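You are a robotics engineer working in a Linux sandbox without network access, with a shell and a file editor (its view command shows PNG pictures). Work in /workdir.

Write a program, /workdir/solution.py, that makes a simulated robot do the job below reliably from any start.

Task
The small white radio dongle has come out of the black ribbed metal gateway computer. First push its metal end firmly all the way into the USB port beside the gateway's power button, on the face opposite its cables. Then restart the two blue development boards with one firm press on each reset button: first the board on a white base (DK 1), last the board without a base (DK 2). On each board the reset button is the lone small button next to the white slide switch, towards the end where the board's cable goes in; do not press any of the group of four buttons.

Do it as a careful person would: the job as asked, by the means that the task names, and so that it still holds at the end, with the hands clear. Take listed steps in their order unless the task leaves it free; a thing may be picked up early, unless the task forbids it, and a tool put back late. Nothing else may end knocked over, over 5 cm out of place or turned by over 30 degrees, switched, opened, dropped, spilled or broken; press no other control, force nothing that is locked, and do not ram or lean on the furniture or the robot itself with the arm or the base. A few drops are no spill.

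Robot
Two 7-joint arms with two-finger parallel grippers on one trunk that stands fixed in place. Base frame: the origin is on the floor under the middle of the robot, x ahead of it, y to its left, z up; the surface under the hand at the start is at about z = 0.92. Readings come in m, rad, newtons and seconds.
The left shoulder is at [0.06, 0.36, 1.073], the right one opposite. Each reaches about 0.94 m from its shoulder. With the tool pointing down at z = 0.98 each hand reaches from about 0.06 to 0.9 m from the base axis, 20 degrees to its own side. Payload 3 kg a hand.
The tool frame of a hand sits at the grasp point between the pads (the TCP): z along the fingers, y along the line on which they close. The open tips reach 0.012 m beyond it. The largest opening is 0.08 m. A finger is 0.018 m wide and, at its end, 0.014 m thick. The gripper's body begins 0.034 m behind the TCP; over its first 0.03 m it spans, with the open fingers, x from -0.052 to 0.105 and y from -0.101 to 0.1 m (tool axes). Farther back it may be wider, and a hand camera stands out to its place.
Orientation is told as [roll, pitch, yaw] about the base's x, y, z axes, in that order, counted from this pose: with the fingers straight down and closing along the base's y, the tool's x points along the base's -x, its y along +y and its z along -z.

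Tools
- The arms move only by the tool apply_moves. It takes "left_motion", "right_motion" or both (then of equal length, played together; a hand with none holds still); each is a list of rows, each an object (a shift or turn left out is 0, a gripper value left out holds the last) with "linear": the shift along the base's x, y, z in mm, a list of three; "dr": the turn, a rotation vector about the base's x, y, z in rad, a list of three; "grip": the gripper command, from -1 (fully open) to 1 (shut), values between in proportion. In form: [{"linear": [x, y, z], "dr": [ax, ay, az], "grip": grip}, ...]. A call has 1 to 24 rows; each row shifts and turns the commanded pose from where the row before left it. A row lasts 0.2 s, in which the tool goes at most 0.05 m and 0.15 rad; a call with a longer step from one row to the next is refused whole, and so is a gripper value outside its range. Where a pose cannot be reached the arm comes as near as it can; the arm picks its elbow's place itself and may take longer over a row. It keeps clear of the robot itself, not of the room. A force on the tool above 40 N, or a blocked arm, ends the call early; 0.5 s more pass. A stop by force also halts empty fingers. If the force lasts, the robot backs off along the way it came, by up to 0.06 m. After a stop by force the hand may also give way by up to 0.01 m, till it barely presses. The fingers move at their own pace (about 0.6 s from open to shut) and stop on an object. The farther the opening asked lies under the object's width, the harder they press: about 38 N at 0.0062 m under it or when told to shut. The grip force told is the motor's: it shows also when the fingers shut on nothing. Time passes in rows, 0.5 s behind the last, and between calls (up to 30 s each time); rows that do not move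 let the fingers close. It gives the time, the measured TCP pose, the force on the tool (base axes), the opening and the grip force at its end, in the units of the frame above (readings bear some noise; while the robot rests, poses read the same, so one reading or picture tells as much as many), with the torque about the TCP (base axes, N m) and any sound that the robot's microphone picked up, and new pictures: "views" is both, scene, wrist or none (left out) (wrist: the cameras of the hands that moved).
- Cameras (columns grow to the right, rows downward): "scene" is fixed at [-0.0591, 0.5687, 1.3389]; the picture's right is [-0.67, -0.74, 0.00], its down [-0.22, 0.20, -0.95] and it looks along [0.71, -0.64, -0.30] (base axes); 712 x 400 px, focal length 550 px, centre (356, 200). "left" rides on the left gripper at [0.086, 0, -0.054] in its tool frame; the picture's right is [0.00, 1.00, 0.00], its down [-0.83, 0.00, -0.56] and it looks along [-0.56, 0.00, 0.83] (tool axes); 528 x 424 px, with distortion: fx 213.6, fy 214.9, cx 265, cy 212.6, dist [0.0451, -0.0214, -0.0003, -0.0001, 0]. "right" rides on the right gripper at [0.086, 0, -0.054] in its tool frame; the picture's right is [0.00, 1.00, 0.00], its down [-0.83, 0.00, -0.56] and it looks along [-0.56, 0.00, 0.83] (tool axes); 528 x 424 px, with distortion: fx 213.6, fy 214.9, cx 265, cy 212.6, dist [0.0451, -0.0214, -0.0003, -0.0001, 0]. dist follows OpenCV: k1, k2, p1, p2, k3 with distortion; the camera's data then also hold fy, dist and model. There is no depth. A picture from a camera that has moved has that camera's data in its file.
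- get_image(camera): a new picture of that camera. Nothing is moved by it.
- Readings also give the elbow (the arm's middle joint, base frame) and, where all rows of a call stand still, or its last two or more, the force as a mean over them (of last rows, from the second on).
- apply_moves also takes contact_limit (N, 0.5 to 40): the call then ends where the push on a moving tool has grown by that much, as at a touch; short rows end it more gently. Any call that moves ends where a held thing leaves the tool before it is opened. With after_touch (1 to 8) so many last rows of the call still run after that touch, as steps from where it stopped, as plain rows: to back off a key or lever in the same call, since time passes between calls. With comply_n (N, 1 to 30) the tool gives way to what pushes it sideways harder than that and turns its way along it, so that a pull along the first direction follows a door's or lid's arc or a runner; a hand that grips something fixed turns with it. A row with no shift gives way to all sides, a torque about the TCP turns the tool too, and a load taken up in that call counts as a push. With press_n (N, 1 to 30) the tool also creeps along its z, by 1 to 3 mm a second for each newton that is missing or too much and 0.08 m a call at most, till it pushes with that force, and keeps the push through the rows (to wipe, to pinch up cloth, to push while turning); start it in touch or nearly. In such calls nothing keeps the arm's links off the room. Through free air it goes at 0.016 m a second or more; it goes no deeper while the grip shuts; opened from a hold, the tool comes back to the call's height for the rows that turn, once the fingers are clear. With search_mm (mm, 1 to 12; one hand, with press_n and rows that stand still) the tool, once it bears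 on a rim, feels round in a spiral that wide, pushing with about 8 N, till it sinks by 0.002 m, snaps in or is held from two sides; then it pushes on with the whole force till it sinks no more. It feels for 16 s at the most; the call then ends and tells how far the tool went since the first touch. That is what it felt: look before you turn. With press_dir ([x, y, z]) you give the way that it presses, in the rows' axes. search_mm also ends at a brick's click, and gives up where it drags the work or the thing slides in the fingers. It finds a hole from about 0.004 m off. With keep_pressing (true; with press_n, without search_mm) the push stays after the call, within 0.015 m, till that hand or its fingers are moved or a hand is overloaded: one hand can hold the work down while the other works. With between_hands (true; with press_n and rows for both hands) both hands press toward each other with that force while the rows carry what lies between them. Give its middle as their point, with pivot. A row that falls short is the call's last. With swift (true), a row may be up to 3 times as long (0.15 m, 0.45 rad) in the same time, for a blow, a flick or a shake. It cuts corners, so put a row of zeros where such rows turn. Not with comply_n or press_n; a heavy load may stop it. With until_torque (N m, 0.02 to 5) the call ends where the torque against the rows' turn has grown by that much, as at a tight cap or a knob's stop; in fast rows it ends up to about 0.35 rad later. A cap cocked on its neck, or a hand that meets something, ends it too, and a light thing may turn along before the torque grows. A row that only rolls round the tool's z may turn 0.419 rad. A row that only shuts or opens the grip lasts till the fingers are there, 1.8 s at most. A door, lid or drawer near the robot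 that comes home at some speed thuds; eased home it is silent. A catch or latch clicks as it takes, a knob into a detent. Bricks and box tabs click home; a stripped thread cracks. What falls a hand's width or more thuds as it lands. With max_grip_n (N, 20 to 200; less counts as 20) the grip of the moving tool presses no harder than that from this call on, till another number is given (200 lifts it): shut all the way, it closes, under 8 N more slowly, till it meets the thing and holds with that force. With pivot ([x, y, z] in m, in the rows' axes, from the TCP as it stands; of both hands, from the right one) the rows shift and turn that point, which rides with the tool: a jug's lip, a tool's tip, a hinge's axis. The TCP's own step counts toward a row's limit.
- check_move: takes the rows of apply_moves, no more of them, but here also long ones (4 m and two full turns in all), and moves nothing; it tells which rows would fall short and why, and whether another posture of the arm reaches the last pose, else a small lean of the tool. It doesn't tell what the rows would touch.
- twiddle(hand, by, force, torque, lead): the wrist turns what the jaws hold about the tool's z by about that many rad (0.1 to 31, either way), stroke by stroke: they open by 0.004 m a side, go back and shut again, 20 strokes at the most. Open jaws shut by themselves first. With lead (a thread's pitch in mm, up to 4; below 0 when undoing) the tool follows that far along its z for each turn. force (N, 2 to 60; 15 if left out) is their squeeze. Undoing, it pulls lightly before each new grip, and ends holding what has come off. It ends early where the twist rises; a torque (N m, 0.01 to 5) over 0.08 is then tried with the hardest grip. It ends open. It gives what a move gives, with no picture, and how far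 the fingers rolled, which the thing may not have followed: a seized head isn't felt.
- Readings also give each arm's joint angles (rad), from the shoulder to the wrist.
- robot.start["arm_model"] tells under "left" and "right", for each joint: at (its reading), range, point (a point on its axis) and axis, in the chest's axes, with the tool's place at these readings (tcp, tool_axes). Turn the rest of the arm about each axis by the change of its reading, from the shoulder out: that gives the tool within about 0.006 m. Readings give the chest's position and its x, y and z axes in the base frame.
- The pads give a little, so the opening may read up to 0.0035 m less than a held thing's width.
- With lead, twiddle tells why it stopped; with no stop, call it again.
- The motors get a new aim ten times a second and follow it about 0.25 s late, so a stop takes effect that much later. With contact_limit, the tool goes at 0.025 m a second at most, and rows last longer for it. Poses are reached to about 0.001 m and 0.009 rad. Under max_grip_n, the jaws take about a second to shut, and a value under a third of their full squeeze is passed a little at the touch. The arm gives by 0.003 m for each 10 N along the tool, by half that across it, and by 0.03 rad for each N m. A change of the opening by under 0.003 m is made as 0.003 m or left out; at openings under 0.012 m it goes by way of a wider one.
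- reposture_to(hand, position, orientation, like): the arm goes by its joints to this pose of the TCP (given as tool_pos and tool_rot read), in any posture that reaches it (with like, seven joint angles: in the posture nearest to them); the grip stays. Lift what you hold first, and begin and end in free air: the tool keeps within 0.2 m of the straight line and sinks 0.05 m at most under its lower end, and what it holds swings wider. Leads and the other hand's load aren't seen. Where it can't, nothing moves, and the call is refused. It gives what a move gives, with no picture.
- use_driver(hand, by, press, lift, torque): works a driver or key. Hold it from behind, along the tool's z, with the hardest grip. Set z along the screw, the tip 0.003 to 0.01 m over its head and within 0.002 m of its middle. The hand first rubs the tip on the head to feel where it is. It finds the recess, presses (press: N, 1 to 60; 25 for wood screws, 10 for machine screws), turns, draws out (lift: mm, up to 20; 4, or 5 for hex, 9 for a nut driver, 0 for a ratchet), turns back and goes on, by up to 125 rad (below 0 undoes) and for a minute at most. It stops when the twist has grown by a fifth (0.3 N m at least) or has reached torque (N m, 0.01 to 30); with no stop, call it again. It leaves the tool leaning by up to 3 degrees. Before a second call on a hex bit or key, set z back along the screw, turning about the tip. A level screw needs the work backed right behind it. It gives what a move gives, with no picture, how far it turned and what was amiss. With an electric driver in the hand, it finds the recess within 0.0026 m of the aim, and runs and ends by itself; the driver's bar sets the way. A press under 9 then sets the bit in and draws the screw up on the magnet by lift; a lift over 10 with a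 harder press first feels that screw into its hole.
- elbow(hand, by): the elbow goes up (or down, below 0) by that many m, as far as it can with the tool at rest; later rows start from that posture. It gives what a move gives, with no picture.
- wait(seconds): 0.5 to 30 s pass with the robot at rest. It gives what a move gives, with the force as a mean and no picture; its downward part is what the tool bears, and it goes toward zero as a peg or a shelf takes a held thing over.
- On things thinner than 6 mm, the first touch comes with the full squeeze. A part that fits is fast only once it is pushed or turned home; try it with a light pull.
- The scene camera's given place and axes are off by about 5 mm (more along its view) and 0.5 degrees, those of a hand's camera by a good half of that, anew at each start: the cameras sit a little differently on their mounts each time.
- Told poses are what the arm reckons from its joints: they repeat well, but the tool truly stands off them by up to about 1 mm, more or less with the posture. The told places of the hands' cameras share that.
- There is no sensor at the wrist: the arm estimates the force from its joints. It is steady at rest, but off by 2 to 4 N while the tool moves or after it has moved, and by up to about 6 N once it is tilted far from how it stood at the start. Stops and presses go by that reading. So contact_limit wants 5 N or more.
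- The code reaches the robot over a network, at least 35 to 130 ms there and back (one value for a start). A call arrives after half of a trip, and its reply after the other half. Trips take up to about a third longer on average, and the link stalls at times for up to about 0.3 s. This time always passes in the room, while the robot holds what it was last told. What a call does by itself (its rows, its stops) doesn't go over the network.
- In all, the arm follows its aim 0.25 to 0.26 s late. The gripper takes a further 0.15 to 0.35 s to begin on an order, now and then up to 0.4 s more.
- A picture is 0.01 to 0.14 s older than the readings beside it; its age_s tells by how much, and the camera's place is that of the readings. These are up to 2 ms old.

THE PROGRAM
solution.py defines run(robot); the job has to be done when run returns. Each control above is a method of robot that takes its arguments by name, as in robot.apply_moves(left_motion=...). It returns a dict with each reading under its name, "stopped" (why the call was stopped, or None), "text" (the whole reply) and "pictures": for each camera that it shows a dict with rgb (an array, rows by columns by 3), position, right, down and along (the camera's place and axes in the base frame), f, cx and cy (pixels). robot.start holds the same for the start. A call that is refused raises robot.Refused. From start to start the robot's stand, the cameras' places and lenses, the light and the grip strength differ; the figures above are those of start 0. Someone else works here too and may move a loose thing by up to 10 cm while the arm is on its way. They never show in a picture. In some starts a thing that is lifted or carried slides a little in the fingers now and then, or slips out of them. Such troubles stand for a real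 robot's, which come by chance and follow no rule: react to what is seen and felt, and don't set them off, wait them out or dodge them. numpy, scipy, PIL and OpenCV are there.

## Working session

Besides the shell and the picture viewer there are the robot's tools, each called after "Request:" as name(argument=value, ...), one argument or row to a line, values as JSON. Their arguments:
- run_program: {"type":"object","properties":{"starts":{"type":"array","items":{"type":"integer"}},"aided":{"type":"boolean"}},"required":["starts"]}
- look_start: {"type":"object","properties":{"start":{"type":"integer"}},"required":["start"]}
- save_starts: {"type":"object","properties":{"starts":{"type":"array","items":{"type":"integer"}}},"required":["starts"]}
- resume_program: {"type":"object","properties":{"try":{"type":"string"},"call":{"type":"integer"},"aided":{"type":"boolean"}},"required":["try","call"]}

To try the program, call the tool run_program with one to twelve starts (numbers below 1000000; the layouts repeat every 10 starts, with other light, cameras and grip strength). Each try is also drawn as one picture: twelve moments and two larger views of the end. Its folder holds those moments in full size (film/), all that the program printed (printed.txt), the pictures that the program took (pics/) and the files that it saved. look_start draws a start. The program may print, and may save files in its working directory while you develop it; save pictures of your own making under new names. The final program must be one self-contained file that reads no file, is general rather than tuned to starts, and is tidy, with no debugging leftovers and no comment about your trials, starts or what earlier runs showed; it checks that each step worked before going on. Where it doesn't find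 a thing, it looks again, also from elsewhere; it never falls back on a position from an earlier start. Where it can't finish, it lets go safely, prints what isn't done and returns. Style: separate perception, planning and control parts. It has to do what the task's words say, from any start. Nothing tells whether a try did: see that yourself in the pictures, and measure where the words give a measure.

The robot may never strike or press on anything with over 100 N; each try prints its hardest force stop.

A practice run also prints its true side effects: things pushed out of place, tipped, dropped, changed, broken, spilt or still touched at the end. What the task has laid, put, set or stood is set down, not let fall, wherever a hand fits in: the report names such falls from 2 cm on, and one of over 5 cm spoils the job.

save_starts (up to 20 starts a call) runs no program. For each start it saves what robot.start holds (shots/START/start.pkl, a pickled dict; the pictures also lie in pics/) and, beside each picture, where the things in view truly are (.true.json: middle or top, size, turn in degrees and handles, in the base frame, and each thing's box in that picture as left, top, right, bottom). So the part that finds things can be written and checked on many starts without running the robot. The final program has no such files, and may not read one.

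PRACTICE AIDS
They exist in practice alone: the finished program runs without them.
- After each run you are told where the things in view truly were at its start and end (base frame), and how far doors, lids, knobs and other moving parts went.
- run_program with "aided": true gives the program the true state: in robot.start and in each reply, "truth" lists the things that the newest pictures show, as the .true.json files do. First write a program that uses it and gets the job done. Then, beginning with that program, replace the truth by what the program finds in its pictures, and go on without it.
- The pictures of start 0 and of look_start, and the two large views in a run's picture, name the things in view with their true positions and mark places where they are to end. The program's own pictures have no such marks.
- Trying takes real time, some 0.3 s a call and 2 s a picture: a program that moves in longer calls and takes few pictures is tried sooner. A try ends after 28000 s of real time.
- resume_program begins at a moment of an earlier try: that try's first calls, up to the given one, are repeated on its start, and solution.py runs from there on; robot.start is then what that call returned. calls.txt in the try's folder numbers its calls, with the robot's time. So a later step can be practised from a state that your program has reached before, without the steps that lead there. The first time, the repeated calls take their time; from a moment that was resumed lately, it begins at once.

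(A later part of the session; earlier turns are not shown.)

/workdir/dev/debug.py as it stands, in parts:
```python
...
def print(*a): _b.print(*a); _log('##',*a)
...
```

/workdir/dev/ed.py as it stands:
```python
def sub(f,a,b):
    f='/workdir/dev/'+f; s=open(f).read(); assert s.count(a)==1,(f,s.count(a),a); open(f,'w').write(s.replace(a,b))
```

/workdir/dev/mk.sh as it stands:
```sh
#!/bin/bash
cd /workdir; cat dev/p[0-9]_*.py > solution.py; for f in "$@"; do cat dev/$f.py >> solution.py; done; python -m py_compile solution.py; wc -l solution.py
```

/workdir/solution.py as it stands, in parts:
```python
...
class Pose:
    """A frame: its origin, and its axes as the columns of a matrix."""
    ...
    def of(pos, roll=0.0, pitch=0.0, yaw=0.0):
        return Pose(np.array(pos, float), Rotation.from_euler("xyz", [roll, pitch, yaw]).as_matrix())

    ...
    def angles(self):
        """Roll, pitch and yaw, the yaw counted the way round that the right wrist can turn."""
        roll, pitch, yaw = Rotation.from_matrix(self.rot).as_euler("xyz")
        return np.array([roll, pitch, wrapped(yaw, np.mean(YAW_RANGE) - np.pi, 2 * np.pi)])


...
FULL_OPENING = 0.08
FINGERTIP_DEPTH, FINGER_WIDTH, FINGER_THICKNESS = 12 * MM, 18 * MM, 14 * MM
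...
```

```bash
cd /workdir; sed -n 480,975p solution.py
```

```text
            return None
        turn = np.average(angles[near], weights=weights[near])
    return port.yaw + turn


def tongue_blueness(views, port):
    """How much bluer the port's mouth is than the black face around it."""
    mouth = [[0, y, z] for y in np.linspace(-4, 4, 5) * MM for z in np.linspace(-1.5, 1.5, 3) * MM]
    tints = []
    for view in views:
        tint, shown = view.look_up(blueness(view.rgb), port.points([mouth, np.add(mouth, 7 * MM * UP)]))
        if shown.all():
            tints.append(tint[0].mean() - tint[1].mean())
    return float(np.median(tints)) if tints else 0.0


def locate_port(views, guess):
    """The exact pose of the USB port near a rough one, from the LEDs and the ribs, or None."""
    def dimness(shift, port):
        return -np.nansum(led_glow(views, port.pos + shift * MM, port.rot), axis=(0, -1))

    port = guess
    for reach in (8, 1):
        shifts = np.array(list(itertools.product(np.arange(-reach, reach + 1.0), repeat=3)))
        first = shifts[dimness(shifts, port).argmin()]
        shift = minimize(dimness, first, args=(port,), method="Nelder-Mead",
                         options={"initial_simplex": first + np.eye(4, 3) * 0.5, "xatol": 0.02}).x
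        port = port.shifted(shift * MM)
        yaw = rib_yaw(views, port)
        if yaw is None:
            return None
        led = port.points(GATEWAY_LEDS[0])
        port = Pose.of(led, yaw=yaw) @ Pose(-GATEWAY_LEDS[0])
    lit = (np.nan_to_num(led_glow(views, port.pos, port.rot)) > 25).all(axis=-1)
    return port if lit.sum() >= 2 else None


def find_port(views):
    """The first likely place that has the LEDs, the ribs and the port's blue tongue, or None."""
    for guess in spot_ports(views)[:6]:
        port = locate_port(views, guess)
        if port is not None and tongue_blueness(views, port) > 0.04:
            return port
    return None


def port_is_in_place(view, port):
    """Whether at least one of its LEDs shines where it should; a cable may hang before the other."""
    shifts = np.array(list(itertools.product(np.arange(-2, 2.1, 0.5), repeat=3))) * MM
    return bool(np.any(np.nan_to_num(led_glow([view], port.pos + shifts, port.rot)) > 25))


# ---- the dongle -------------------------------------------------------------

FREE = np.array([20 * MM] * 3 + [0.6] * 3)                         # how far a fit may stray, per shift and turn
LYING = np.array([3 * MM, 3 * MM, 0.05 * MM, 0.005, 0.005, 0.1])     # what it lies on fixes its height and tilt
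IN_FINGERS = np.array([6 * MM, 1.5 * MM, 6 * MM, 0.02, 0.3, 0.02])  # the pads fix all but a slide and a tilt


def silhouette(view, dongle, hull, count):
    """Points around a convex part of the dongle as a view shows it: in its frame, as pixels, and their normals."""
    pixels = view.project(dongle.points(hull))
    ring = cv2.convexHull(pixels.astype(np.float32), returnPoints=False)[:, 0]
    ring = np.append(ring, ring[0])
    run = np.r_[0, np.cumsum(np.linalg.norm(np.diff(pixels[ring], axis=0), axis=1))]
    stops = (np.arange(count) + 0.5) / count * run[-1]
    points = np.stack([np.interp(stops, run, axis) for axis in hull[ring].T], axis=1)
    pixels = view.project(dongle.points(points))
    tangents = unit(np.roll(pixels, -1, axis=0) - np.roll(pixels, 1, axis=0))
    return points, pixels, tangents[:, ::-1] * [1, -1]


def outline(view, dongle, with_metal_end=False):
    """The silhouette of the white body, or of body and metal end together."""
    body = silhouette(view, dongle, DONGLE_HULL, 56)
    if not with_metal_end:
        return body
    metal = silhouette(view, dongle, METAL_END_HULL, 28)

    def outside(part, other):
        beyond = np.einsum("pqj,qj->pq", (part[1] + 0.5 * part[2])[:, None] - other[1], other[2]).max(axis=1)
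        return [values[beyond > 0.8] for values in part]

    return [np.vstack(pair) for pair in zip(outside(body, metal), outside(metal, body))]


def find_edges(view, pixels, normals, reach):
    """Along each normal the offset and the strength of the step from the smooth pale body to its surround."""
    offsets = np.arange(-reach - 2, reach + 2.1, 0.5)
    across = sample(view.pale, pixels[:, None] + offsets[:, None] * normals[:, None])
    step = across[:, :-4] - across[:, 4:]
    rise = np.cumsum(np.maximum(np.diff(across, axis=1), 0), axis=1)[:, :step.shape[1]]
    merit = step * np.exp(-0.5 * (offsets[2:-2] / reach) ** 2) - 0.7 * rise
    best, rows = merit[:, 1:-1].argmax(axis=1) + 1, np.arange(len(pixels))
    fall = np.maximum(-np.diff(np.exp(across), axis=1), 0) ** 2 + 1e-9
    middles = offsets[:-1] + 0.25
    fall *= np.abs(middles - offsets[2:-2][best, None]) < 2.5
    return fall @ middles / fall.sum(axis=1), np.clip(step[rows, best] / 0.3, 0, 1) * view.shows(pixels)


def fit_dongle(views, guess, leeway, reaches=(8, 6, 4, 3, 2, 2), with_metal_end=False):
    """Move the guess until its outline lies on the edges in all views."""
    dongle = guess
    for reach in reaches:
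        strayed = np.r_[guess.local(dongle.pos), Rotation.from_matrix(guess.rot.T @ dongle.rot).as_rotvec()]
        rows, targets = [np.diag(1 / leeway)], [-strayed / leeway]
        for view in views:
            points, pixels, normals = outline(view, dongle, with_metal_end)
            offset, strength = find_edges(view, pixels, normals, reach)
            weight = strength / np.sqrt(1 + (offset / (0.25 * reach)) ** 2) / (0.5 * reach)
            moves = [view.project(dongle.nudged(step).points(points)) - pixels for step in np.eye(6) * 1e-4]
            rows.append(np.einsum("knj,nj->nk", moves, normals) / 1e-4 * weight[:, None])
            targets.append(offset * weight)
        dongle = dongle.nudged(np.linalg.lstsq(np.vstack(rows), np.concatenate(targets), rcond=None)[0])
    return dongle


def blemish(view, dongle):
    """The share of the body's place in the view that isn't plain white, but rough, coloured or dark."""
    _, pixels, normals = outline(view, dongle)
    middle = pixels.mean(axis=0)
    core = pixels - np.minimum(3.5, 0.6 * np.sum((pixels - middle) * normals, axis=1))[:, None] * normals
    inner = middle + (core - middle) * np.array([0.4, 0.7, 1.0])[:, None, None]
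    inset = np.sum((pixels - inner[..., None, :]) * normals, axis=-1).min(axis=-1)
    flawed = ((sample(view.roughness, inner) > 0.04 + 0.04 * np.maximum(3.5 - inset, 0))
              | (np.abs(blueness(sample(view.rgb, inner))) > 0.12)
              | (sample(view.pale, inner) < view.usual_paleness + 0.12))
    return np.mean(flawed * view.shows(inner))


def dongle_match(views, dongle, with_metal_end=False):
    """Up to 1: the share of the outline that lies on an edge, less the blemish inside it."""
    matches = []
    for view in views:
        _, pixels, normals = outline(view, dongle, with_metal_end)
        shown = view.shows(pixels)
        if shown.mean() < 0.3:
            continue
        offset, strength = find_edges(view, pixels, normals, 2)
        matches.append(np.mean((strength * (np.abs(offset) < 1))[shown]) - blemish(view, dongle))
    return float(np.mean(matches)) if matches else 0.0


def pale_patches(view):
    """The middles of the pale patches of about the dongle's width, the palest first."""
    plane = table_map(view, TABLE_Z + 12 * MM, 1 * MM)
    pale, shown = view.look_up(view.pale, plane)
    solid = cv2.morphologyEx(pale, cv2.MORPH_OPEN, disc(3))
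    patches = blur((solid - cv2.morphologyEx(solid, cv2.MORPH_OPEN, disc(17))) * shown, 5)
    for column, row in peaks(patches, 12, 0.2):
        window = np.s_[max(row - 28, 0):row + 29, max(column - 28, 0):column + 29]
        _, labels = cv2.connectedComponents((patches[window] > 0.65 * patches[row, column]).astype(np.uint8))
        yield plane[window][labels == labels[min(row, 28), min(column, 28)]].mean(axis=0)


def spot_dongles(views, searched, near):
    """Rough poses of the white, dongle-shaped things at places that `searched` accepts, the likeliest first."""
    wide, narrow = (10, 8, 6, 4, 3, 2, 2), (5, 4, 4, 3, 3, 2, 2)
    attitudes = [(0, -0.15, wide), (0, 0.15, wide), (np.pi / 2, 0, narrow)]  # roll, pitch, and the reach for edges
    found = []
    for view in views:
        for place in itertools.islice(filter(searched, pale_patches(view)), 8):
            fits = [fit_dongle(views, Pose.of(place, roll, pitch, yaw), FREE * [1, 1, 0.5, 0.3, 0.5, 1], reaches)
                    for yaw in np.radians([-60, -30, 0, 30, 60, 90]) for roll, pitch, reaches in attitudes]
            found.extend((dongle_match(views, fit), fit) for fit in fits if searched(fit.pos))
    dongles = []
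    for match, fit in sorted(found, key=lambda item: 1.5 * np.linalg.norm(item[1].pos - near) - item[0]):
        if match > 0.28 and all(np.linalg.norm(fit.pos - other.pos) > 0.02 for other in dongles):
            dongles.append(fit)
    return dongles


def metal_end_contrast(views, dongle):
    """How clearly the views show the metal end, a plain grey tab, where the pose has it."""
    length, width, thickness = METAL_END_SIZE
    rim = np.array([(x * length, side * width / 2, 0, side) for x in (0.35, 0.55, 0.75) for side in (-1, 1)]
                   + [(length, y * width, 1, 0) for y in (-0.3, -0.1, 0.1, 0.3)])
    contrasts = []
    for view in views:
        camera = dongle.local(view.pose.pos)
        upper = np.sign(camera[2]) * thickness / 2
        if unit(camera)[0] < -0.8:
            continue
        edge = np.c_[rim[:, 0] + DONGLE_SIZE[0] / 2, rim[:, 1], np.full(len(rim), upper)]
        outward = np.c_[rim[:, 2:], np.zeros(len(rim))] * 1.2 * MM
        inside, shown = view.look_up(view.pale, dongle.points(edge - outward))
        outside, _ = view.look_up(view.pale, dongle.points(edge + outward))
        tint = np.abs(view.look_up(blueness(view.rgb), dongle.points(edge - outward))[0]).mean()
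        if shown.all():
            contrasts.append(np.median(np.abs(inside - outside)) - inside.std() - tint)
    return float(np.mean(contrasts)) if contrasts else 0.0


def turned_end_for_end(dongle):
    return dongle @ Pose.of((0, 0, 0), yaw=np.pi)


def settled(views, dongle, mat_z):
    """The pose lying flat on the mat, if that suits the views about as well as the given one."""
    flat = Pose.of(dongle.pos, yaw=dongle.yaw).at_height(mat_z + DONGLE_SIZE[2] / 2)
    if abs(dongle.pos[2] - flat.pos[2]) > 5 * MM or abs(dongle.rot[2, 0]) > 0.12:
        return dongle
    flat = fit_dongle(views, flat, LYING, (4, 3, 2, 2), with_metal_end=True)
    return flat if dongle_match(views, flat, True) > max(dongle_match(views, dongle, True) - 0.3, 0.4) else dongle


def locate_dongle(views, guess, mat_z):
    """The exact pose of the dongle near a rough one, with its z upward, or None."""
    sight = views[0].project(guess.pos)
    fits = []
    for height, (roll, pitch) in itertools.product(np.array([5, 14, 23]) * MM, (
            (0, 0), (0, 0.35), (0, -0.35), (0.7, 0), (-0.7, 0), (np.pi / 2, 0))):
        start = Pose.of(views[0].on_level(sight, TABLE_Z + height), roll, pitch, guess.yaw)
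        fit = fit_dongle(views, start, FREE, reaches=(12, 9, 7, 5, 4, 3, 2, 2))
        fits.append((dongle_match(views, fit), fit))
    match, dongle = max(fits, key=lambda item: item[0])
    if match < 0.45:
        return None
    if dongle.rot[2, 2] < 0:
        dongle = dongle @ Pose.of((0, 0, 0), roll=np.pi)
    dongle = max((dongle, turned_end_for_end(dongle)), key=lambda pose: metal_end_contrast(views, pose))
    return settled(views, fit_dongle(views, dongle, FREE, (3, 2, 2), with_metal_end=True), mat_z)


def follow_dongle(view, dongle):
    """The lying dongle's pose after a small shift, or None if it isn't there."""
    fit = fit_dongle([view], dongle, LYING, with_metal_end=True)
    if dongle_match([view], fit, True) > 0.3:
        return fit
    return dongle if blemish(view, dongle) < 0.25 else None  # before something white, its outline is faint


def locate_in_hand(view, hand, expected):
    """The held dongle's pose in the hand's frame, allowing for a slide or a tilt, or None."""
    fits = []
    for x, z, tilt in itertools.product((0, -5 * MM, 5 * MM), (0, -3 * MM), (0, -0.2, 0.2)):
        guess = hand @ expected.nudged([x, 0, z, 0, tilt, 0])
        fit = fit_dongle([view], guess, IN_FINGERS, (8, 6, 4, 3, 2, 2, 2), with_metal_end=True)
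        fits.append((dongle_match([view], fit, True) + 0.05 * (x == z == tilt == 0), fit))
    match, fit = max(fits, key=lambda item: item[0])
    return hand.inverse() @ fit if match > 0.35 else None


# =============================================================================
# Planning
# =============================================================================

PARKED = Pose.of((0.42, 0.45, TABLE_Z + 0.36))
SURVEY_POSES = [Pose.of((x, y, TABLE_Z + 0.28)) for x, y in (
    (0.42, -0.04), (0.54, -0.04), (0.42, -0.2), (0.42, 0.1), (0.32, -0.1), (0.54, -0.2))]
BOARD_VIEWS = [  # from the middle between the boards; they differ enough to show the camera's mount
    Pose.of((0.03, -0.01, 0.09)), Pose.of((-0.01, 0.04, 0.07), yaw=1.57), Pose.of((-0.01, 0.01, 0.07), pitch=0.3),
    Pose.of((0.03, -0.05, 0.07), yaw=-0.6), Pose.of((0.05, 0.01, 0.07), pitch=-0.25)]
WIDER_VIEWS = [Pose.of((x, y, 0.15)) for x, y in ((0.08, 0.0), (0.04, -0.09), (0.04, 0.08), (-0.04, 0.0))]
PORT_VIEWS = [Pose.of((-0.06, -0.01, 0.05)), Pose.of((-0.03, -0.03, 0.05), yaw=0.5), Pose.of((0.02, -0.015, 0.055))]
SEARCH_PLACES = [(-0.12, 0.02, 0), (-0.02, 0.02, 0), (0.08, 0.01, 0), (-0.14, 0.1, 0), (-0.14, -0.08, 0)]
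DONGLE_OVERVIEWS = [Pose.of((-0.03, -0.01, 0.135)), Pose.of((0.04, -0.035, 0.115))]
DONGLE_VIEWS = [Pose.of((0.01, 0, 0.08), yaw=1.3), Pose.of((0.02, -0.02, 0.08), yaw=-0.5), Pose.of((0.035, 0, 0.08))]
REST = np.array([-0.125, 0, 0])  # open mat, from the middle between the boards
PORT_CHECK_VIEW = Pose.of((-0.098, 0, 0))  # shows the LEDs between the shut fingers
CRUISE_Z = TABLE_Z + 0.074  # the fingertips clear the gateway from here up

SIDESTEP = 12 * MM  # the port is approached from beside, so that a finger moves the board's cable aside, not ahead
AIM_OFFSETS = np.array([(0, 0), (0, 1), (0, -1), (1, 0), (-1, 0), (1, 1), (-1, -1), (1, -1), (-1, 1)]) * 2.5 * MM


class Masts:
    """The antennas, which the hand has to keep away from."""

    def __init__(self, points=()):
        self.tree = cKDTree(np.reshape(points, (-1, 2)))

    def distance(self, points):
        return np.min(self.tree.query(points[..., :2])[0])

    def clearance(self, hand):
        if hand.pos[2] - FINGERTIP_DEPTH > TABLE_Z + MAST_HEIGHT:
            return np.inf
        return self.distance(hand.points(HAND_UNDERSIDE))

    def avoid(self, hand, margin=10 * MM):
        """The hand's pose, moved as far to its right as it takes."""
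        while self.clearance(hand) < margin:
            hand = hand.shifted([0, -2 * MM, 0])
        return hand


@dataclass
class Scene:
    boards: list  # DK 1, DK 2
    port: Pose
    masts: Masts

    def shifted(self, shift):
        return Scene([board.shifted(shift) for board in self.boards], self.port.shifted(shift), self.masts)

    @property
    def mat_z(self):
        return min(board.pos[2] for board in self.boards) - BOARD_LIFT

    @property
    def boards_top(self):
        return max(board.pos[2] for board in self.boards) + BOARD_RELIEF[:, 4].max()

    def floor(self, points, margin=1.5 * MM):
        """The height of what lies under each point."""
        heights = np.full(len(points), self.mat_z)
        for frame, boxes in [(board, BOARD_RELIEF) for board in self.boards] + [(self.port, GATEWAY_BOX[None])]:
            x, y = frame.local(points).T[:2, :, None]
            over = ((x > boxes[:, 0] - margin) & (x < boxes[:, 1] + margin)
                    & (y > boxes[:, 2] - margin) & (y < boxes[:, 3] + margin))
            heights = np.maximum(heights, np.where(over, frame.pos[2] + boxes[:, 4], 0).max(axis=1))
        return heights

    def headroom(self, hand, shut, opened):
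        """How far the hand may still sink with its fingers anywhere between two openings."""
        across = np.linspace(-1, 1, 8) * FINGER_WIDTH / 2
        finger = np.vstack([
            grid(across, np.linspace(shut / 2, opened / 2 + FINGER_THICKNESS + flare, 16), z).reshape(-1, 3)
            for z, flare in ((-FINGERTIP_DEPTH, 0), (-3 * MM, 3 * MM), (6 * MM, 9 * MM), (20 * MM, 21 * MM))])
        points = hand.points(np.vstack([finger, finger * [1, -1, 1], HAND_UNDERSIDE]))
        return float(np.min(points[:, 2] - self.floor(points)))

    def suits(self, hand):
        """Whether the wrist can turn so far, the antennas are spared and the camera looks past the gateway."""
        return (YAW_RANGE[0] < hand.angles[2] < YAW_RANGE[1] and self.masts.clearance(hand) > 5 * MM
                and self.port.local(hand.points(CAMERA_PLACE))[0] < -0.02)

    def cable_sidestep(self, hand, opening):
        """The shift that takes the open fingers clear of DK 1's cable, which hangs in the air before the port."""
        x, y, _ = hand.local(self.boards[0].points(CABLE_COURSE)).T
        reach = opening / 2 + FINGER_THICKNESS + 6 * MM
        y = y[(np.abs(x) < FINGER_WIDTH / 2 + 3 * MM) & (np.abs(y) < reach)]
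        if len(y) == 0:
            return np.zeros(3)
        side = np.sign(y.mean())
        return (np.min(side * y) - reach) * side * hand.rot[:, 1]

    def is_on_mat(self, dongle):
        """Whether the dongle lies flat on the mat, with bare mat for the fingers around it."""
        around = dongle.points(grid(np.linspace(-20, 20, 9), np.linspace(-40, 40, 17)).reshape(-1, 3) * MM)
        return dongle.pos[2] < self.mat_z + 7.5 * MM and self.floor(around).max() <= self.mat_z

    def may_hold_dongle(self, place):
        """Whether a place is on the open table around the boards."""
        x, y, _ = middle_of(self.boards).local(place)
        return (abs(x) < 0.3 and -0.14 + 0.3 * max(x, 0) < y < 0.2 and -5 * MM < place[2] - self.mat_z < 30 * MM
                and self.port.local(place)[0] < 0 and self.masts.distance(place) > 0.02)


def middle_of(boards):
    """A level frame between the boards, along them and facing away from the robot."""
    yaw = np.angle(sum(np.exp(2j * board.yaw) for board in boards)) / 2
    return Pose.of(np.mean([board.pos for board in boards], axis=0), yaw=np.clip(yaw, -0.5, 0.5))


def between(start, goal, step=0.04, turn=0.12):
    """Evenly spaced poses from just after the start to the goal."""
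    shift, swing = goal.pos - start.pos, goal.angles - start.angles
    count = int(np.ceil(max(np.linalg.norm(shift) / step, np.abs(swing).sum() / turn, 1e-6)))
    return [Pose.of(start.pos + share * shift, *(start.angles + share * swing))
            for share in np.arange(1, count + 1) / count]


def plan_route(start, goal, masts, lowest, step):
    """Up to the given height if need be, across past the antennas, and down to the goal."""
    first, last = (pose.at_height(max(pose.pos[2], lowest)) for pose in (start, goal))
    across = [masts.avoid(pose) for pose in between(first, last, step)[:-1]]
    corners = [start, first, *across, last, goal]
    return [pose for a, b in zip(corners, corners[1:]) if a is not b for pose in between(a, b, 1.2 * step, 0.14)
            if np.linalg.norm(a.pos - b.pos) + np.abs(a.rot - b.rot).sum() > 1e-4] or [goal]


def is_gripped_flatwise(held):
    """Whether the pads face the dongle's flat sides, a hold from which it can't be laid flat."""
    return abs(held.rot[1, 2]) > 0.8


def tilt_of(dongle):
    """By how much the dongle is pitched out of lying flat, in a frame whose y is the closing line."""
    upward = dongle.rot[:, 1 if is_gripped_flatwise(dongle) else 2]
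    return wrapped(np.arctan2(upward[0], upward[2]), -1.85, np.pi)


def squared(held):
    """The dongle in the hand once the pads have centred it and turned it parallel to themselves."""
    axis = held.rot[:, np.abs(held.rot[1]).argmax()]
    turn = Rotation.align_vectors([0, 1, 0], axis * np.sign(axis[1]))[0]
    return Pose(held.pos * [1, 0, 1], turn.as_matrix() @ held.rot)


def grip_depth(held):
    """How far down the dongle's sides the pads reach, on the side where it is less."""
    bulk = held.points(DONGLE_BULK)
    x, y, z = bulk[np.abs(bulk[:, 0]) < FINGER_WIDTH / 2].T
    if len(x) == 0:
        return 0.0
    tops = [z[side & (np.abs(x) < np.abs(x[side]).min() + 2.5 * MM)].max()
            for side in (y > y.max() - 3 * MM, y < y.min() + 3 * MM)]
    return min(tops) + FINGERTIP_DEPTH


def can_plug(scene, held, slack=0.0):
    """Whether the dongle, held like this give or take the slack, can be pushed into the port."""
    if held.rot[0, 0] < 0.94 or abs(held.rot[2, 1]) > 0.2:
        return False
    if abs(held.pos[0] + 1 * MM) > 6 * MM + slack or grip_depth(held) < 4.5 * MM - slack:
        return False
    hand = scene.port @ SEATED @ squared(held).inverse()
    return scene.headroom(hand, DONGLE_SIZE[1], DONGLE_SIZE[1]) > 0


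@dataclass
class Grasp:
    hand: Pose
    opening: float
    sidestep: np.ndarray  # where to come down first, so that a finger moves the cable aside and doesn't catch it
    merit: float


def hands_around(dongle):
    """Hand poses with the dongle's sides or ends between the fingertips, each with the width that it spans."""
    for quarter, twist, ahead, leaning in itertools.product(
            range(4), (0, -0.25, 0.25, -0.5, 0.5), np.arange(-15, 16, 1.5) * MM, (True, False)):
        if quarter % 2 and abs(ahead) > 5 * MM:
            continue
        level = Pose.of(dongle.pos, yaw=dongle.yaw + quarter * np.pi / 2)
        pitch = np.clip(tilt_of(level.inverse() @ dongle), -0.3, 0.3) * leaning
        place = (level @ Pose.of((0, 0, 0), pitch=pitch)).points([ahead, 0, FINGERTIP_DEPTH - 3 * MM])
        hand = Pose.of(place, pitch=pitch, yaw=level.yaw + twist)
        x, y, _ = np.abs(hand.local(dongle.points(np.vstack([DONGLE_BULK, METAL_END_HULL])))).T
        yield hand, 2 * y[x < FINGER_WIDTH / 2 + 2 * MM].max()


def plan_grasp(scene, dongle):
    """The best way to take the dongle without touching anything else, or None."""
    grasps = []
    for (hand, width), spare in itertools.product(hands_around(dongle), (20 * MM, 12 * MM, 6 * MM)):
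        if not scene.suits(hand):
            continue
        hand = hand.shifted(max(1 * MM - scene.headroom(hand, min(width, DONGLE_SIZE[1]), width + spare), 0) * UP)
        held = hand.inverse() @ dongle
        if grip_depth(held) < 3.5 * MM:
            continue
        askew = np.arccos(min(np.abs(held.rot[1]).max(), 1))
        direct, sidestep = can_plug(scene, held), scene.cable_sidestep(hand, width + spare)
        merit = (min(grip_depth(held) / MM, 7) + 2.5 * direct - 6 * askew - abs(tilt_of(held))
                 - 0.15 * abs(held.pos[0] / MM + 3 * direct) + 0.06 * spare / MM
                 - 0.13 * np.linalg.norm(sidestep) / MM - 4 * is_gripped_flatwise(held))
        grasps.append(Grasp(hand, width + spare, sidestep, merit))
    return max(grasps, key=lambda grasp: grasp.merit, default=None)


def plan_hover(hand, dongle):
    """The hand raised until its fingertips pass just over the dongle."""
    top = hand.local(dongle.points(DONGLE_HULL))[:, 2].max()
    return hand.shifted((top + FINGERTIP_DEPTH + 1.5 * MM) * UP)


def plan_carry_height(scene, hand, held):
    """The TCP's height at which the fingers and the dongle in them clear the boards."""
    hang = hand.pos[2] - (hand @ held).points(np.vstack([DONGLE_HULL, METAL_END_HULL]))[:, 2].min()
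    return scene.boards_top + max(hang, FINGERTIP_DEPTH) + 9 * MM


def plan_set_down(scene, held, place):
    """The hand's pose that lays the dongle on the mat, as flat and as much in line with the port as it can."""
    yaw = np.clip(Pose.of((0, 0, 0), yaw=scene.port.yaw - held.yaw).angles[2], *YAW_RANGE)
    for share in (1, 0.5, 0):
        hand = Pose.of((0, 0, 0), pitch=share * np.clip(-tilt_of(held), -0.3, 0.7), yaw=yaw)
        hand = hand.shifted(place - hand.points(held.pos))
        hand = hand.shifted((scene.mat_z - (hand @ held).points(DONGLE_HULL)[:, 2].min()) * UP)
        room = scene.headroom(hand, 0, np.ptp(held.points(DONGLE_HULL)[:, 1]) + 8 * MM)
        if room > -3 * MM:
            break
    return hand.shifted(max(-room, 0) * UP)


def plan_plugging(port, held, short, aside=0.0, above=0.0):
    """The hand's pose with the dongle in line with the port, so far short of home, aside and above."""
    return port @ SEATED.shifted([-short, aside, above]) @ held.inverse()


def blend_holds(expected, seen):
    """What is seen in the hand, steadied by what was expected as long as the dongle hasn't slid."""
    tip = METAL_END_HULL.mean(axis=0)
    if np.linalg.norm((seen.points(tip) - expected.points(tip))[[0, 2]]) > 3 * MM:
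        return Pose.of(seen.pos, pitch=seen.angles[1])
    return Pose.of(seen.pos + (expected.pos - seen.pos) * [0.5, 0, 0.5], pitch=(seen.angles[1] + expected.angles[1]) / 2)


def plan_press(board):
    """The open hand's pose with one fingertip on the reset button and the other beyond the board's end."""
    spot = board.points(RESET_BUTTON + [1.5 * MM, 0, FINGERTIP_DEPTH])  # midway between switch and header
    side = 1 if YAW_RANGE[0] < (board @ Pose.of((0, 0, 0), yaw=np.pi / 2)).angles[2] < YAW_RANGE[1] else -1
    return Pose.of(spot, yaw=board.yaw + side * np.pi / 2) @ Pose.of((0, side * (FULL_OPENING + FINGER_THICKNESS) / 2, 0))
```

```bash
cd /workdir; sed -n 975,1420p solution.py
```

```text
    return Pose.of(spot, yaw=board.yaw + side * np.pi / 2) @ Pose.of((0, side * (FULL_OPENING + FINGER_THICKNESS) / 2, 0))


# =============================================================================
# Control
# =============================================================================

class Setback(Exception):
    """Something didn't work out; a fresh look and another try may still do it."""


class Arm:
    """One arm: its readings, and its motions told as poses of the hand."""

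    def __init__(self, robot, side):
        self.robot, self.side = robot, side
        self.reply = robot.start
        self.aim = self.pose
        self.begin_sensing()

    def begin_sensing(self):
        """Count the load and collect the sounds from now on."""
        self.free_force, self.sounds = self.reading("ft_force"), ""

    def reading(self, name):
        return np.array(self.reply[f"{self.side}_{name}"], float)

    @property
    def pose(self):
        return Pose.of(self.reading("tool_pos"), *self.reading("tool_rot"))

    @property
    def load(self):
        return self.reading("ft_force") - self.free_force

    @property
    def opening(self):
        return float(self.reading("gripper_width"))

    @property
    def holding(self):
        return self.opening > 5 * MM and self.reading("grip_force") > 8

    def play(self, poses, grip=None, rest=0, **options):
        """One row to each pose, then rows at rest.  False if the motion was stopped."""
        rows = [{"linear": ((b.pos - a.pos) / MM).tolist(),
                 "dr": Rotation.from_matrix(b.rot @ a.rot.T).as_rotvec().tolist()}
                for a, b in zip([self.aim, *poses], poses)] + [{} for _ in range(rest)]
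        if grip is not None:
            rows[0]["grip"] = grip
        for first in range(0, len(rows), 24):
            self.reply = self.robot.apply_moves(**{f"{self.side}_motion": rows[first:first + 24]}, **options)
            self.sounds += "".join(line for line in self.reply["text"].splitlines() if line.startswith("heard"))
            if self.reply["stopped"]:
                self.aim = self.pose
                return False
        self.aim = poses[-1] if poses else self.aim
        return True

    def follow(self, poses):
        """A motion through free air, which has to arrive."""
        if not self.play(poses, rest=1):
            raise Setback(f"the {self.side} arm was {self.reply['stopped']}")
        miss = np.linalg.norm(self.pose.pos - self.aim.pos)
        if miss > 4 * MM:
            self.aim = self.pose
        if miss > 0.02:
            raise Setback(f"the {self.side} arm fell short of its goal")

    def move(self, goal, step=0.02):
        self.follow(between(self.aim, goal, step))

    def move_exactly(self, goal, step=0.02):
        """Move, then take out what the joints' friction has left over."""
        self.move(goal, step)
        for _ in range(2):
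            if np.linalg.norm(self.pose.pos - goal.pos) < 0.6 * MM:
                break
            self.aim = self.pose
            self.move(goal)

    def feel_to(self, goal, limit):
        """Creep toward the goal; True if the hand met something on the way."""
        for _ in range(4):  # the force reading jumps at times, so a touch has to be felt twice at one spot
            before = self.pose.pos
            if self.play(between(self.aim, goal, 2 * MM), contact_limit=limit):
                return False
            if np.linalg.norm(self.pose.pos - before) < 1 * MM:
                break
        return True

    def nudge(self, shift):
        """A small step against something, with the force read at rest."""
        return self.play(between(self.aim, self.aim.shifted(shift), 3 * MM), rest=2)

    def ease(self):
        """Stop pressing, without leaving the spot."""
        self.play(between(self.aim, self.pose, 5 * MM), rest=1)

    def set_opening(self, width):
        self.play([], grip=float(np.clip(1 - 2 * width / FULL_OPENING, -1, 1)), rest=1)


class Job:
    """The steps of the job, each with its own checks."""

    def __init__(self, robot):
        self.robot = robot
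        self.arm = Arm(robot, "right")
        self.mount = np.zeros(6)  # the error of the camera's mount
        self.heights_are_felt = False
        self.masts = Masts()
        self.scene = None
        self.scene_is_stale = True
        self.rest = None          # where the dongle can be laid down
        self.dongle_near = None   # where to begin the search
        self.held = None          # the dongle's pose in the hand
        self.snapped = False      # whether the last push into the port was heard to go home

    # ---- getting about and looking ------------------------------------------

    def get_ready(self):
        """Park the left hand and raise the right one, both above whatever stands on the table."""
        for arm, goal in ((Arm(self.robot, "left"), PARKED), (self.arm, SURVEY_POSES[0])):
            arm.follow(plan_route(arm.aim, goal, Masts(), goal.pos[2], 0.04))

    def travel(self, goal):
        self.arm.follow(plan_route(self.arm.aim, goal, self.masts, CRUISE_Z, 0.04))

    def carry(self, goal):
        """Move the held dongle low and slowly."""
        lowest = max(plan_carry_height(self.scene, hand, self.held) for hand in (self.arm.aim, goal))
        self.arm.follow(plan_route(self.arm.aim, goal, self.masts, lowest, 0.02))
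        self.check_hold()

    def look(self):
        return View(self.robot.get_image(camera="right")["pictures"]["right"], self.arm.opening, self.mount)

    def look_from(self, frame, poses):
        views = []
        for pose in poses:
            self.travel(self.masts.avoid(frame @ pose))
            views.append(self.look())
        return views

    def survey(self):
        """Find the boards and the port, unless what is known of them still holds."""
        if not self.scene_is_stale:
            return
        self.arm.set_opening(FULL_OPENING)
        for pose in SURVEY_POSES:
            self.travel(pose)
            overview = self.look()
            rough = sorted(spot_boards(overview), key=lambda board: np.linalg.norm(board.pos - overview.pose.pos))[:2]
            if len(rough) == 2:
                break
        else:
            raise Setback("the two boards are not in sight")
        self.masts = Masts(spot_masts(overview))
        middle = middle_of(rough)
        views = self.look_from(middle, BOARD_VIEWS)
        if not self.heights_are_felt:
            mount = calibrate_mount(views, middle)
            if mount is None:
                raise Setback("the pictures of the boards don't agree")
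            self.mount = mount
            for view in [overview, *views]:
                view.remount(mount)
        self.scene = Scene(self.identify_boards(views, rough), self.identify_port(views, middle), self.masts)
        self.scene_is_stale = False
        if self.rest is None:
            self.rest = middle_of(self.scene.boards).points(REST)
            seen = spot_dongles([overview], self.scene.may_hold_dongle, self.rest)
            self.dongle_near = seen[0].pos if seen else self.rest

    def identify_boards(self, views, rough):
        """The boards' exact poses, first that of the one on the white base."""
        boards = []
        for guess in rough:
            board = locate_board(views, guess)
            if board is None:
                closer = self.look_from(middle_of([guess]), BOARD_VIEWS[:3])
                views, board = views + closer, locate_board(closer, guess)
            if board is None:
                raise Setback("a board's buttons are not to be seen")
            boards.append(board)
        first, second = sorted(boards, key=lambda board: -rim_paleness(views, board))
        if first.pos[2] < second.pos[2] + 2 * MM:
            raise Setback("it isn't clear which board stands on the white base")
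        return [first, second]

    def identify_port(self, views, middle):
        port = find_port(views)
        for pose in WIDER_VIEWS:
            if port is None:
                views = views + self.look_from(middle, [pose])
                port = find_port(views)
        if port is not None:
            port = locate_port(views[-1:] + self.look_from(port, PORT_VIEWS), port)
        if port is None:
            raise Setback("the gateway's port is not to be seen")
        return port

    def find_dongle(self):
        """Search from above, first where it was last, and measure the likeliest finds from close by."""
        self.arm.set_opening(FULL_OPENING)
        middle = middle_of(self.scene.boards)
        places = [self.dongle_near, *middle.points(SEARCH_PLACES)]
        for place in places:
            overviews = self.look_from(Pose.of(place).at_height(TABLE_Z), DONGLE_OVERVIEWS)
            for guess in spot_dongles(overviews, self.scene.may_hold_dongle, self.dongle_near)[:2]:
                views = self.look_from(Pose.of(guess.pos).at_height(TABLE_Z), DONGLE_VIEWS)
                dongle = locate_dongle(views, guess, self.scene.mat_z)
                if dongle is not None and self.scene.may_hold_dongle(dongle.pos):
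                    self.dongle_near = dongle.pos
                    return dongle
        raise Setback("the dongle is not in sight")

    # ---- handling the dongle ------------------------------------------------

    def check_hold(self):
        if not self.arm.holding:
            raise Setback("the dongle is not in the fingers")

    def feel_heights(self, grasp):
        """Touch the mat with the fingertips and correct what the camera had wrong; gives the correction."""
        touched = self.arm.feel_to(grasp.hand.shifted(-11 * MM * UP), 6)
        rise = self.scene.headroom(self.arm.pose, grasp.opening, grasp.opening) * UP
        self.arm.move(self.arm.pose.shifted(3 * MM * UP))
        if not touched or np.linalg.norm(rise) > 6 * MM:
            return np.zeros(3)
        self.mount = self.mount + np.r_[rise @ self.look().told.rot, 0, 0, 0]
        self.scene = self.scene.shifted(rise)
        self.heights_are_felt = True
        return rise

    def pick_up(self, dongle):
        for _ in range(3):
            grasp = plan_grasp(self.scene, dongle)
            if grasp is None:
                self.scene_is_stale = True
                raise Setback("the fingers have no room around the dongle")
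            self.travel(grasp.hand.shifted(grasp.sidestep + 25 * MM * UP))
            self.arm.set_opening(grasp.opening)
            seen = follow_dongle(self.look(), dongle)
            if seen is None:
                raise Setback("the dongle is no longer where it lay")
            if np.linalg.norm(seen.pos - dongle.pos) < 2.5 * MM:
                break
            dongle = seen
        hover = plan_hover(grasp.hand, dongle)
        if grasp.sidestep.any():
            self.arm.move_exactly(hover.shifted(grasp.sidestep))
        self.arm.move_exactly(hover, 6 * MM)
        if not self.heights_are_felt and self.scene.is_on_mat(dongle):
            rise = self.feel_heights(grasp)
            dongle, grasp.hand = dongle.shifted(rise), grasp.hand.shifted(rise)
        self.arm.feel_to(grasp.hand, 7)
        held = self.arm.pose.inverse() @ dongle
        if grip_depth(held) < 3 * MM:
            self.scene_is_stale = True
            raise Setback("the fingers met something beside the dongle")
        self.held = held
        self.arm.set_opening(0)
        self.check_hold()

    def set_down(self):
        """Lay the held dongle on the open mat and open the fingers."""
        held = squared(self.held)
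        down = plan_set_down(self.scene, held, self.rest)
        self.carry(down.shifted(6 * MM * UP))
        self.arm.feel_to(down.shifted(-2 * MM * UP), 6)
        self.arm.set_opening(self.arm.opening + 20 * MM)
        self.held, self.dongle_near = None, down.points(held.pos)

    def look_at_hold(self):
        """Measure how the dongle sits in the fingers."""
        self.check_hold()
        seen = locate_in_hand(self.look(), self.arm.pose, self.held)
        if seen is None:
            raise Setback("the dongle doesn't sit in the fingers as it should")
        self.held = blend_holds(self.held, seen)
        if not can_plug(self.scene, self.held, slack=2 * MM):
            raise Setback("the dongle has slid too far in the fingers")

    def bring_to_port(self):
        """Carry the dongle before the port, making sure on the way that the gateway is still in its place."""
        port, self.held = self.scene.port, squared(self.held)
        self.carry((port @ PORT_CHECK_VIEW).at_height(self.scene.boards_top + 26 * MM))
        if not port_is_in_place(self.look(), port):
            self.scene_is_stale = True
            raise Setback("the gateway is no longer where it stood")
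        self.arm.move(plan_plugging(port, self.held, 26 * MM, -SIDESTEP, 3 * MM), 0.01)
        self.look_at_hold()
        self.arm.move(plan_plugging(port, self.held, 12 * MM, -SIDESTEP), 5 * MM)

    def enter_port(self, aside, above):
        """Slide the metal end toward the port; it is in if the dongle then can't be pushed down."""
        port = self.scene.port
        self.arm.move_exactly(plan_plugging(port, self.held, 12 * MM, aside, above), 4 * MM)
        self.arm.feel_to(plan_plugging(port, self.held, 1 * MM, aside, above), 6)
        self.check_hold()
        height = self.arm.pose.pos[2]
        self.arm.nudge(-6 * MM * UP)
        self.check_hold()
        return height - self.arm.pose.pos[2] < 2.3 * MM

    def push_home(self):
        """Push until the plug snaps in, bearing down as much so that the light gateway stays put on the mat."""
        inward = self.scene.port.rot[:, 0]
        start = self.arm.pose.pos
        for _ in range(40):
            load, gone = self.arm.load, np.linalg.norm(self.arm.pose.pos - start)
            if "snap" in self.arm.sounds or np.linalg.norm(load) > 35 or gone > 0.012:
                break
            ahead, down = (1.5, 0.7) if load[2] > -load @ inward - 3 else (0.3, 2.2)
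            if not self.arm.nudge((ahead * inward - down * UP) * MM):
                break
        return "snap" in self.arm.sounds

    def back_out(self):
        """Draw the dongle back from the gateway's face."""
        self.arm.ease()
        self.arm.move(self.arm.aim.shifted(-14 * MM * self.scene.port.rot[:, 0]), 4 * MM)

    def find_mouth(self):
        """Try the aim and the places around it until the metal end is in the port's mouth."""
        for aside, above in AIM_OFFSETS:
            self.arm.begin_sensing()
            if self.enter_port(aside, above):
                return
            self.back_out()
            self.look_at_hold()
        self.scene_is_stale = True
        raise Setback("the dongle didn't go into the port")

    def seat(self):
        """Push the dongle home from the port's mouth, and let go of it."""
        self.snapped = self.push_home()
        if not self.snapped:
            self.back_out()
            self.scene_is_stale = True
            raise Setback("the dongle didn't snap in")
        self.arm.ease()
        self.arm.set_opening(DONGLE_SIZE[1] + 9 * MM)
        self.held, self.dongle_near = None, self.scene.port.points(SEATED.pos)
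        self.arm.move(self.arm.aim.shifted(self.scene.port.rot @ [-0.01, -0.003, 0.05]), 0.01)

    def dongle_is_seated(self):
        self.arm.set_opening(FULL_OPENING)
        views = self.look_from(self.scene.port, PORT_VIEWS)
        self.scene.port = locate_port(views, self.scene.port) or self.scene.port
        home = self.scene.port @ SEATED
        dongle = fit_dongle(views, home, FREE / 5)
        return dongle_match(views, dongle) > 0.4 and np.linalg.norm(dongle.pos - home.pos) < 3 * MM

    def plug_in_dongle(self):
        self.survey()
        dongle = self.find_dongle()
        off_home = np.linalg.norm(dongle.pos - self.scene.port.points(SEATED.pos))
        if self.snapped and off_home < 3 * MM:
            return
        self.pick_up(dongle)
        if off_home < 7 * MM:  # it hangs in the port's mouth already
            self.arm.begin_sensing()
        elif can_plug(self.scene, self.held, slack=1 * MM):
            self.bring_to_port()
            self.find_mouth()
        else:
            raise Setback("the dongle has to be laid down and taken anew")
        self.seat()
        if not self.dongle_is_seated():
            raise Setback("the dongle isn't in the port")

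    # ---- the reset buttons --------------------------------------------------

    def restart_board(self, index):
        self.survey()
        self.arm.set_opening(FULL_OPENING)
        for height in (45 * MM, 22 * MM):
            self.travel(plan_press(self.scene.boards[index]).shifted(height * UP))
            board = follow_board(self.look(), self.scene.boards[index])
            if board is None:
                self.scene_is_stale = True
                raise Setback("the board is no longer where it lay")
            self.scene.boards[index] = board
        touching = plan_press(board)
        self.arm.move_exactly(touching.shifted(6 * MM * UP))
        if not self.press(touching):
            self.scene_is_stale = True
            raise Setback("the reset button didn't click")

    def press(self, touching):
        """One firm press straight down and off again; True if the button clicked.

        It goes without a contact stop, after which the hand would give way and the button be pressed twice.
        """
        self.arm.begin_sensing()
        self.arm.play(between(self.arm.aim, touching.shifted(-4 * MM * UP), 1.5 * MM), rest=2)
        for _ in range(12):
            enough = 11 if "click" in self.arm.sounds else 25
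            if self.arm.load[2] > enough or not self.arm.nudge(-2 * MM * UP):
                break
        clicked = "click" in self.arm.sounds
        self.arm.play(between(self.arm.aim, touching.shifted(30 * MM * UP), 0.015))
        return clicked

    # ---- trying again, and leaving ------------------------------------------

    def let_go(self):
        """Raise the hand, empty: a held dongle is laid down, a lost one is to be looked for where it fell."""
        if self.held is not None and self.arm.holding:
            self.set_down()
        elif self.held is not None:
            self.held, self.dongle_near = None, self.arm.pose.pos
        self.arm.move(self.arm.aim.at_height(max(self.arm.aim.pos[2], CRUISE_Z)))

    def persevere(self, step, tries):
        """Do a step, trying anew after each setback; True once it is done."""
        for attempt in range(tries):
            try:
                if attempt > 0:
                    self.let_go()
                step()
                return True
            except (Setback, self.robot.Refused) as setback:
                print(f"Setback: {setback}.")
        return False

    def withdraw(self):
        self.let_go()
        self.travel(SURVEY_POSES[0])


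def run(robot):
    job = Job(robot)
    steps = [("get the hands ready", job.get_ready, 2),
             ("plug the dongle into the gateway", job.plug_in_dongle, 16),
             ("restart DK 1", lambda: job.restart_board(0), 4),
             ("restart DK 2", lambda: job.restart_board(1), 4)]
    while steps and job.persevere(*steps[0][1:]):
        print(f"Done: {steps.pop(0)[0]}.")
    job.persevere(job.withdraw, 3)
    for name, _, _ in steps:
        print(f"Not done: {name}.")
```

```bash
cd /workdir/dev; python - <<'E'
from ed import sub
sub('p5_plan.py','''    return Pose.of(seen.pos + (expected.pos - seen.pos) * [0.5, 0, 0.5], pitch=(seen.angles[1] + expected.angles[1]) / 2)''',
'''    place = seen.pos + (expected.pos - seen.pos) * [0.5, 0, 0.5]
    return Pose.of(place, pitch=(seen.angles[1] + expected.angles[1]) / 2)''')
sub('p5_plan.py','''    return Pose.of(spot, yaw=board.yaw + side * np.pi / 2) @ Pose.of((0, side * (FULL_OPENING + FINGER_THICKNESS) / 2, 0))''',
'''    fingertip = Pose.of(spot, yaw=board.yaw + side * np.pi / 2)
    return fingertip @ Pose.of((0, side * (FULL_OPENING + FINGER_THICKNESS) / 2, 0))''')
sub('p6_ctrl.py','np.linalg.norm(load) > 35','np.linalg.norm(load) > 37')
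E
cd /workdir; dev/mk.sh; awk 'length>120{print FILENAME": "FNR": "length}' solution.py
python - <<'E'
import ast,re,collections
src=open('/workdir/solution.py').read()
t=ast.parse(src)
names=[]
for n in ast.walk(t):
    if isinstance(n,(ast.FunctionDef,ast.ClassDef)): names.append(n.name)
for n in t.body:
    if isinstance(n,ast.Assign):
        for tg in n.targets:
            for x in ast.walk(tg):
                if isinstance(x,ast.Name): names.append(x.id)
    if isinstance(n,(ast.Import,ast.ImportFrom)):
        names+= [a.asname or a.name for a in n.names]
for nm in names:
    if len(re.findall(r'\b'+re.escape(nm)+r'\b',src))<2: print('unused',nm)
# unused locals/args
for f in ast.walk(t):
    if isinstance(f,ast.FunctionDef):
        st=set(); ld=set()
        for x in ast.walk(f):
            if isinstance(x,ast.Name): (st if isinstance(x.ctx,ast.Store) else ld).add(x.id)
            if isinstance(x,ast.arg): st.add(x.arg)
        u=st-ld-{'_','self'}
        if u: print(f.name,u)
E
grep -n -i -E "open\(|pickle|truth|debug|start [0-9]|trial|earlier" solution.py
```

```text
1421 solution.py
unused __matmul__
```

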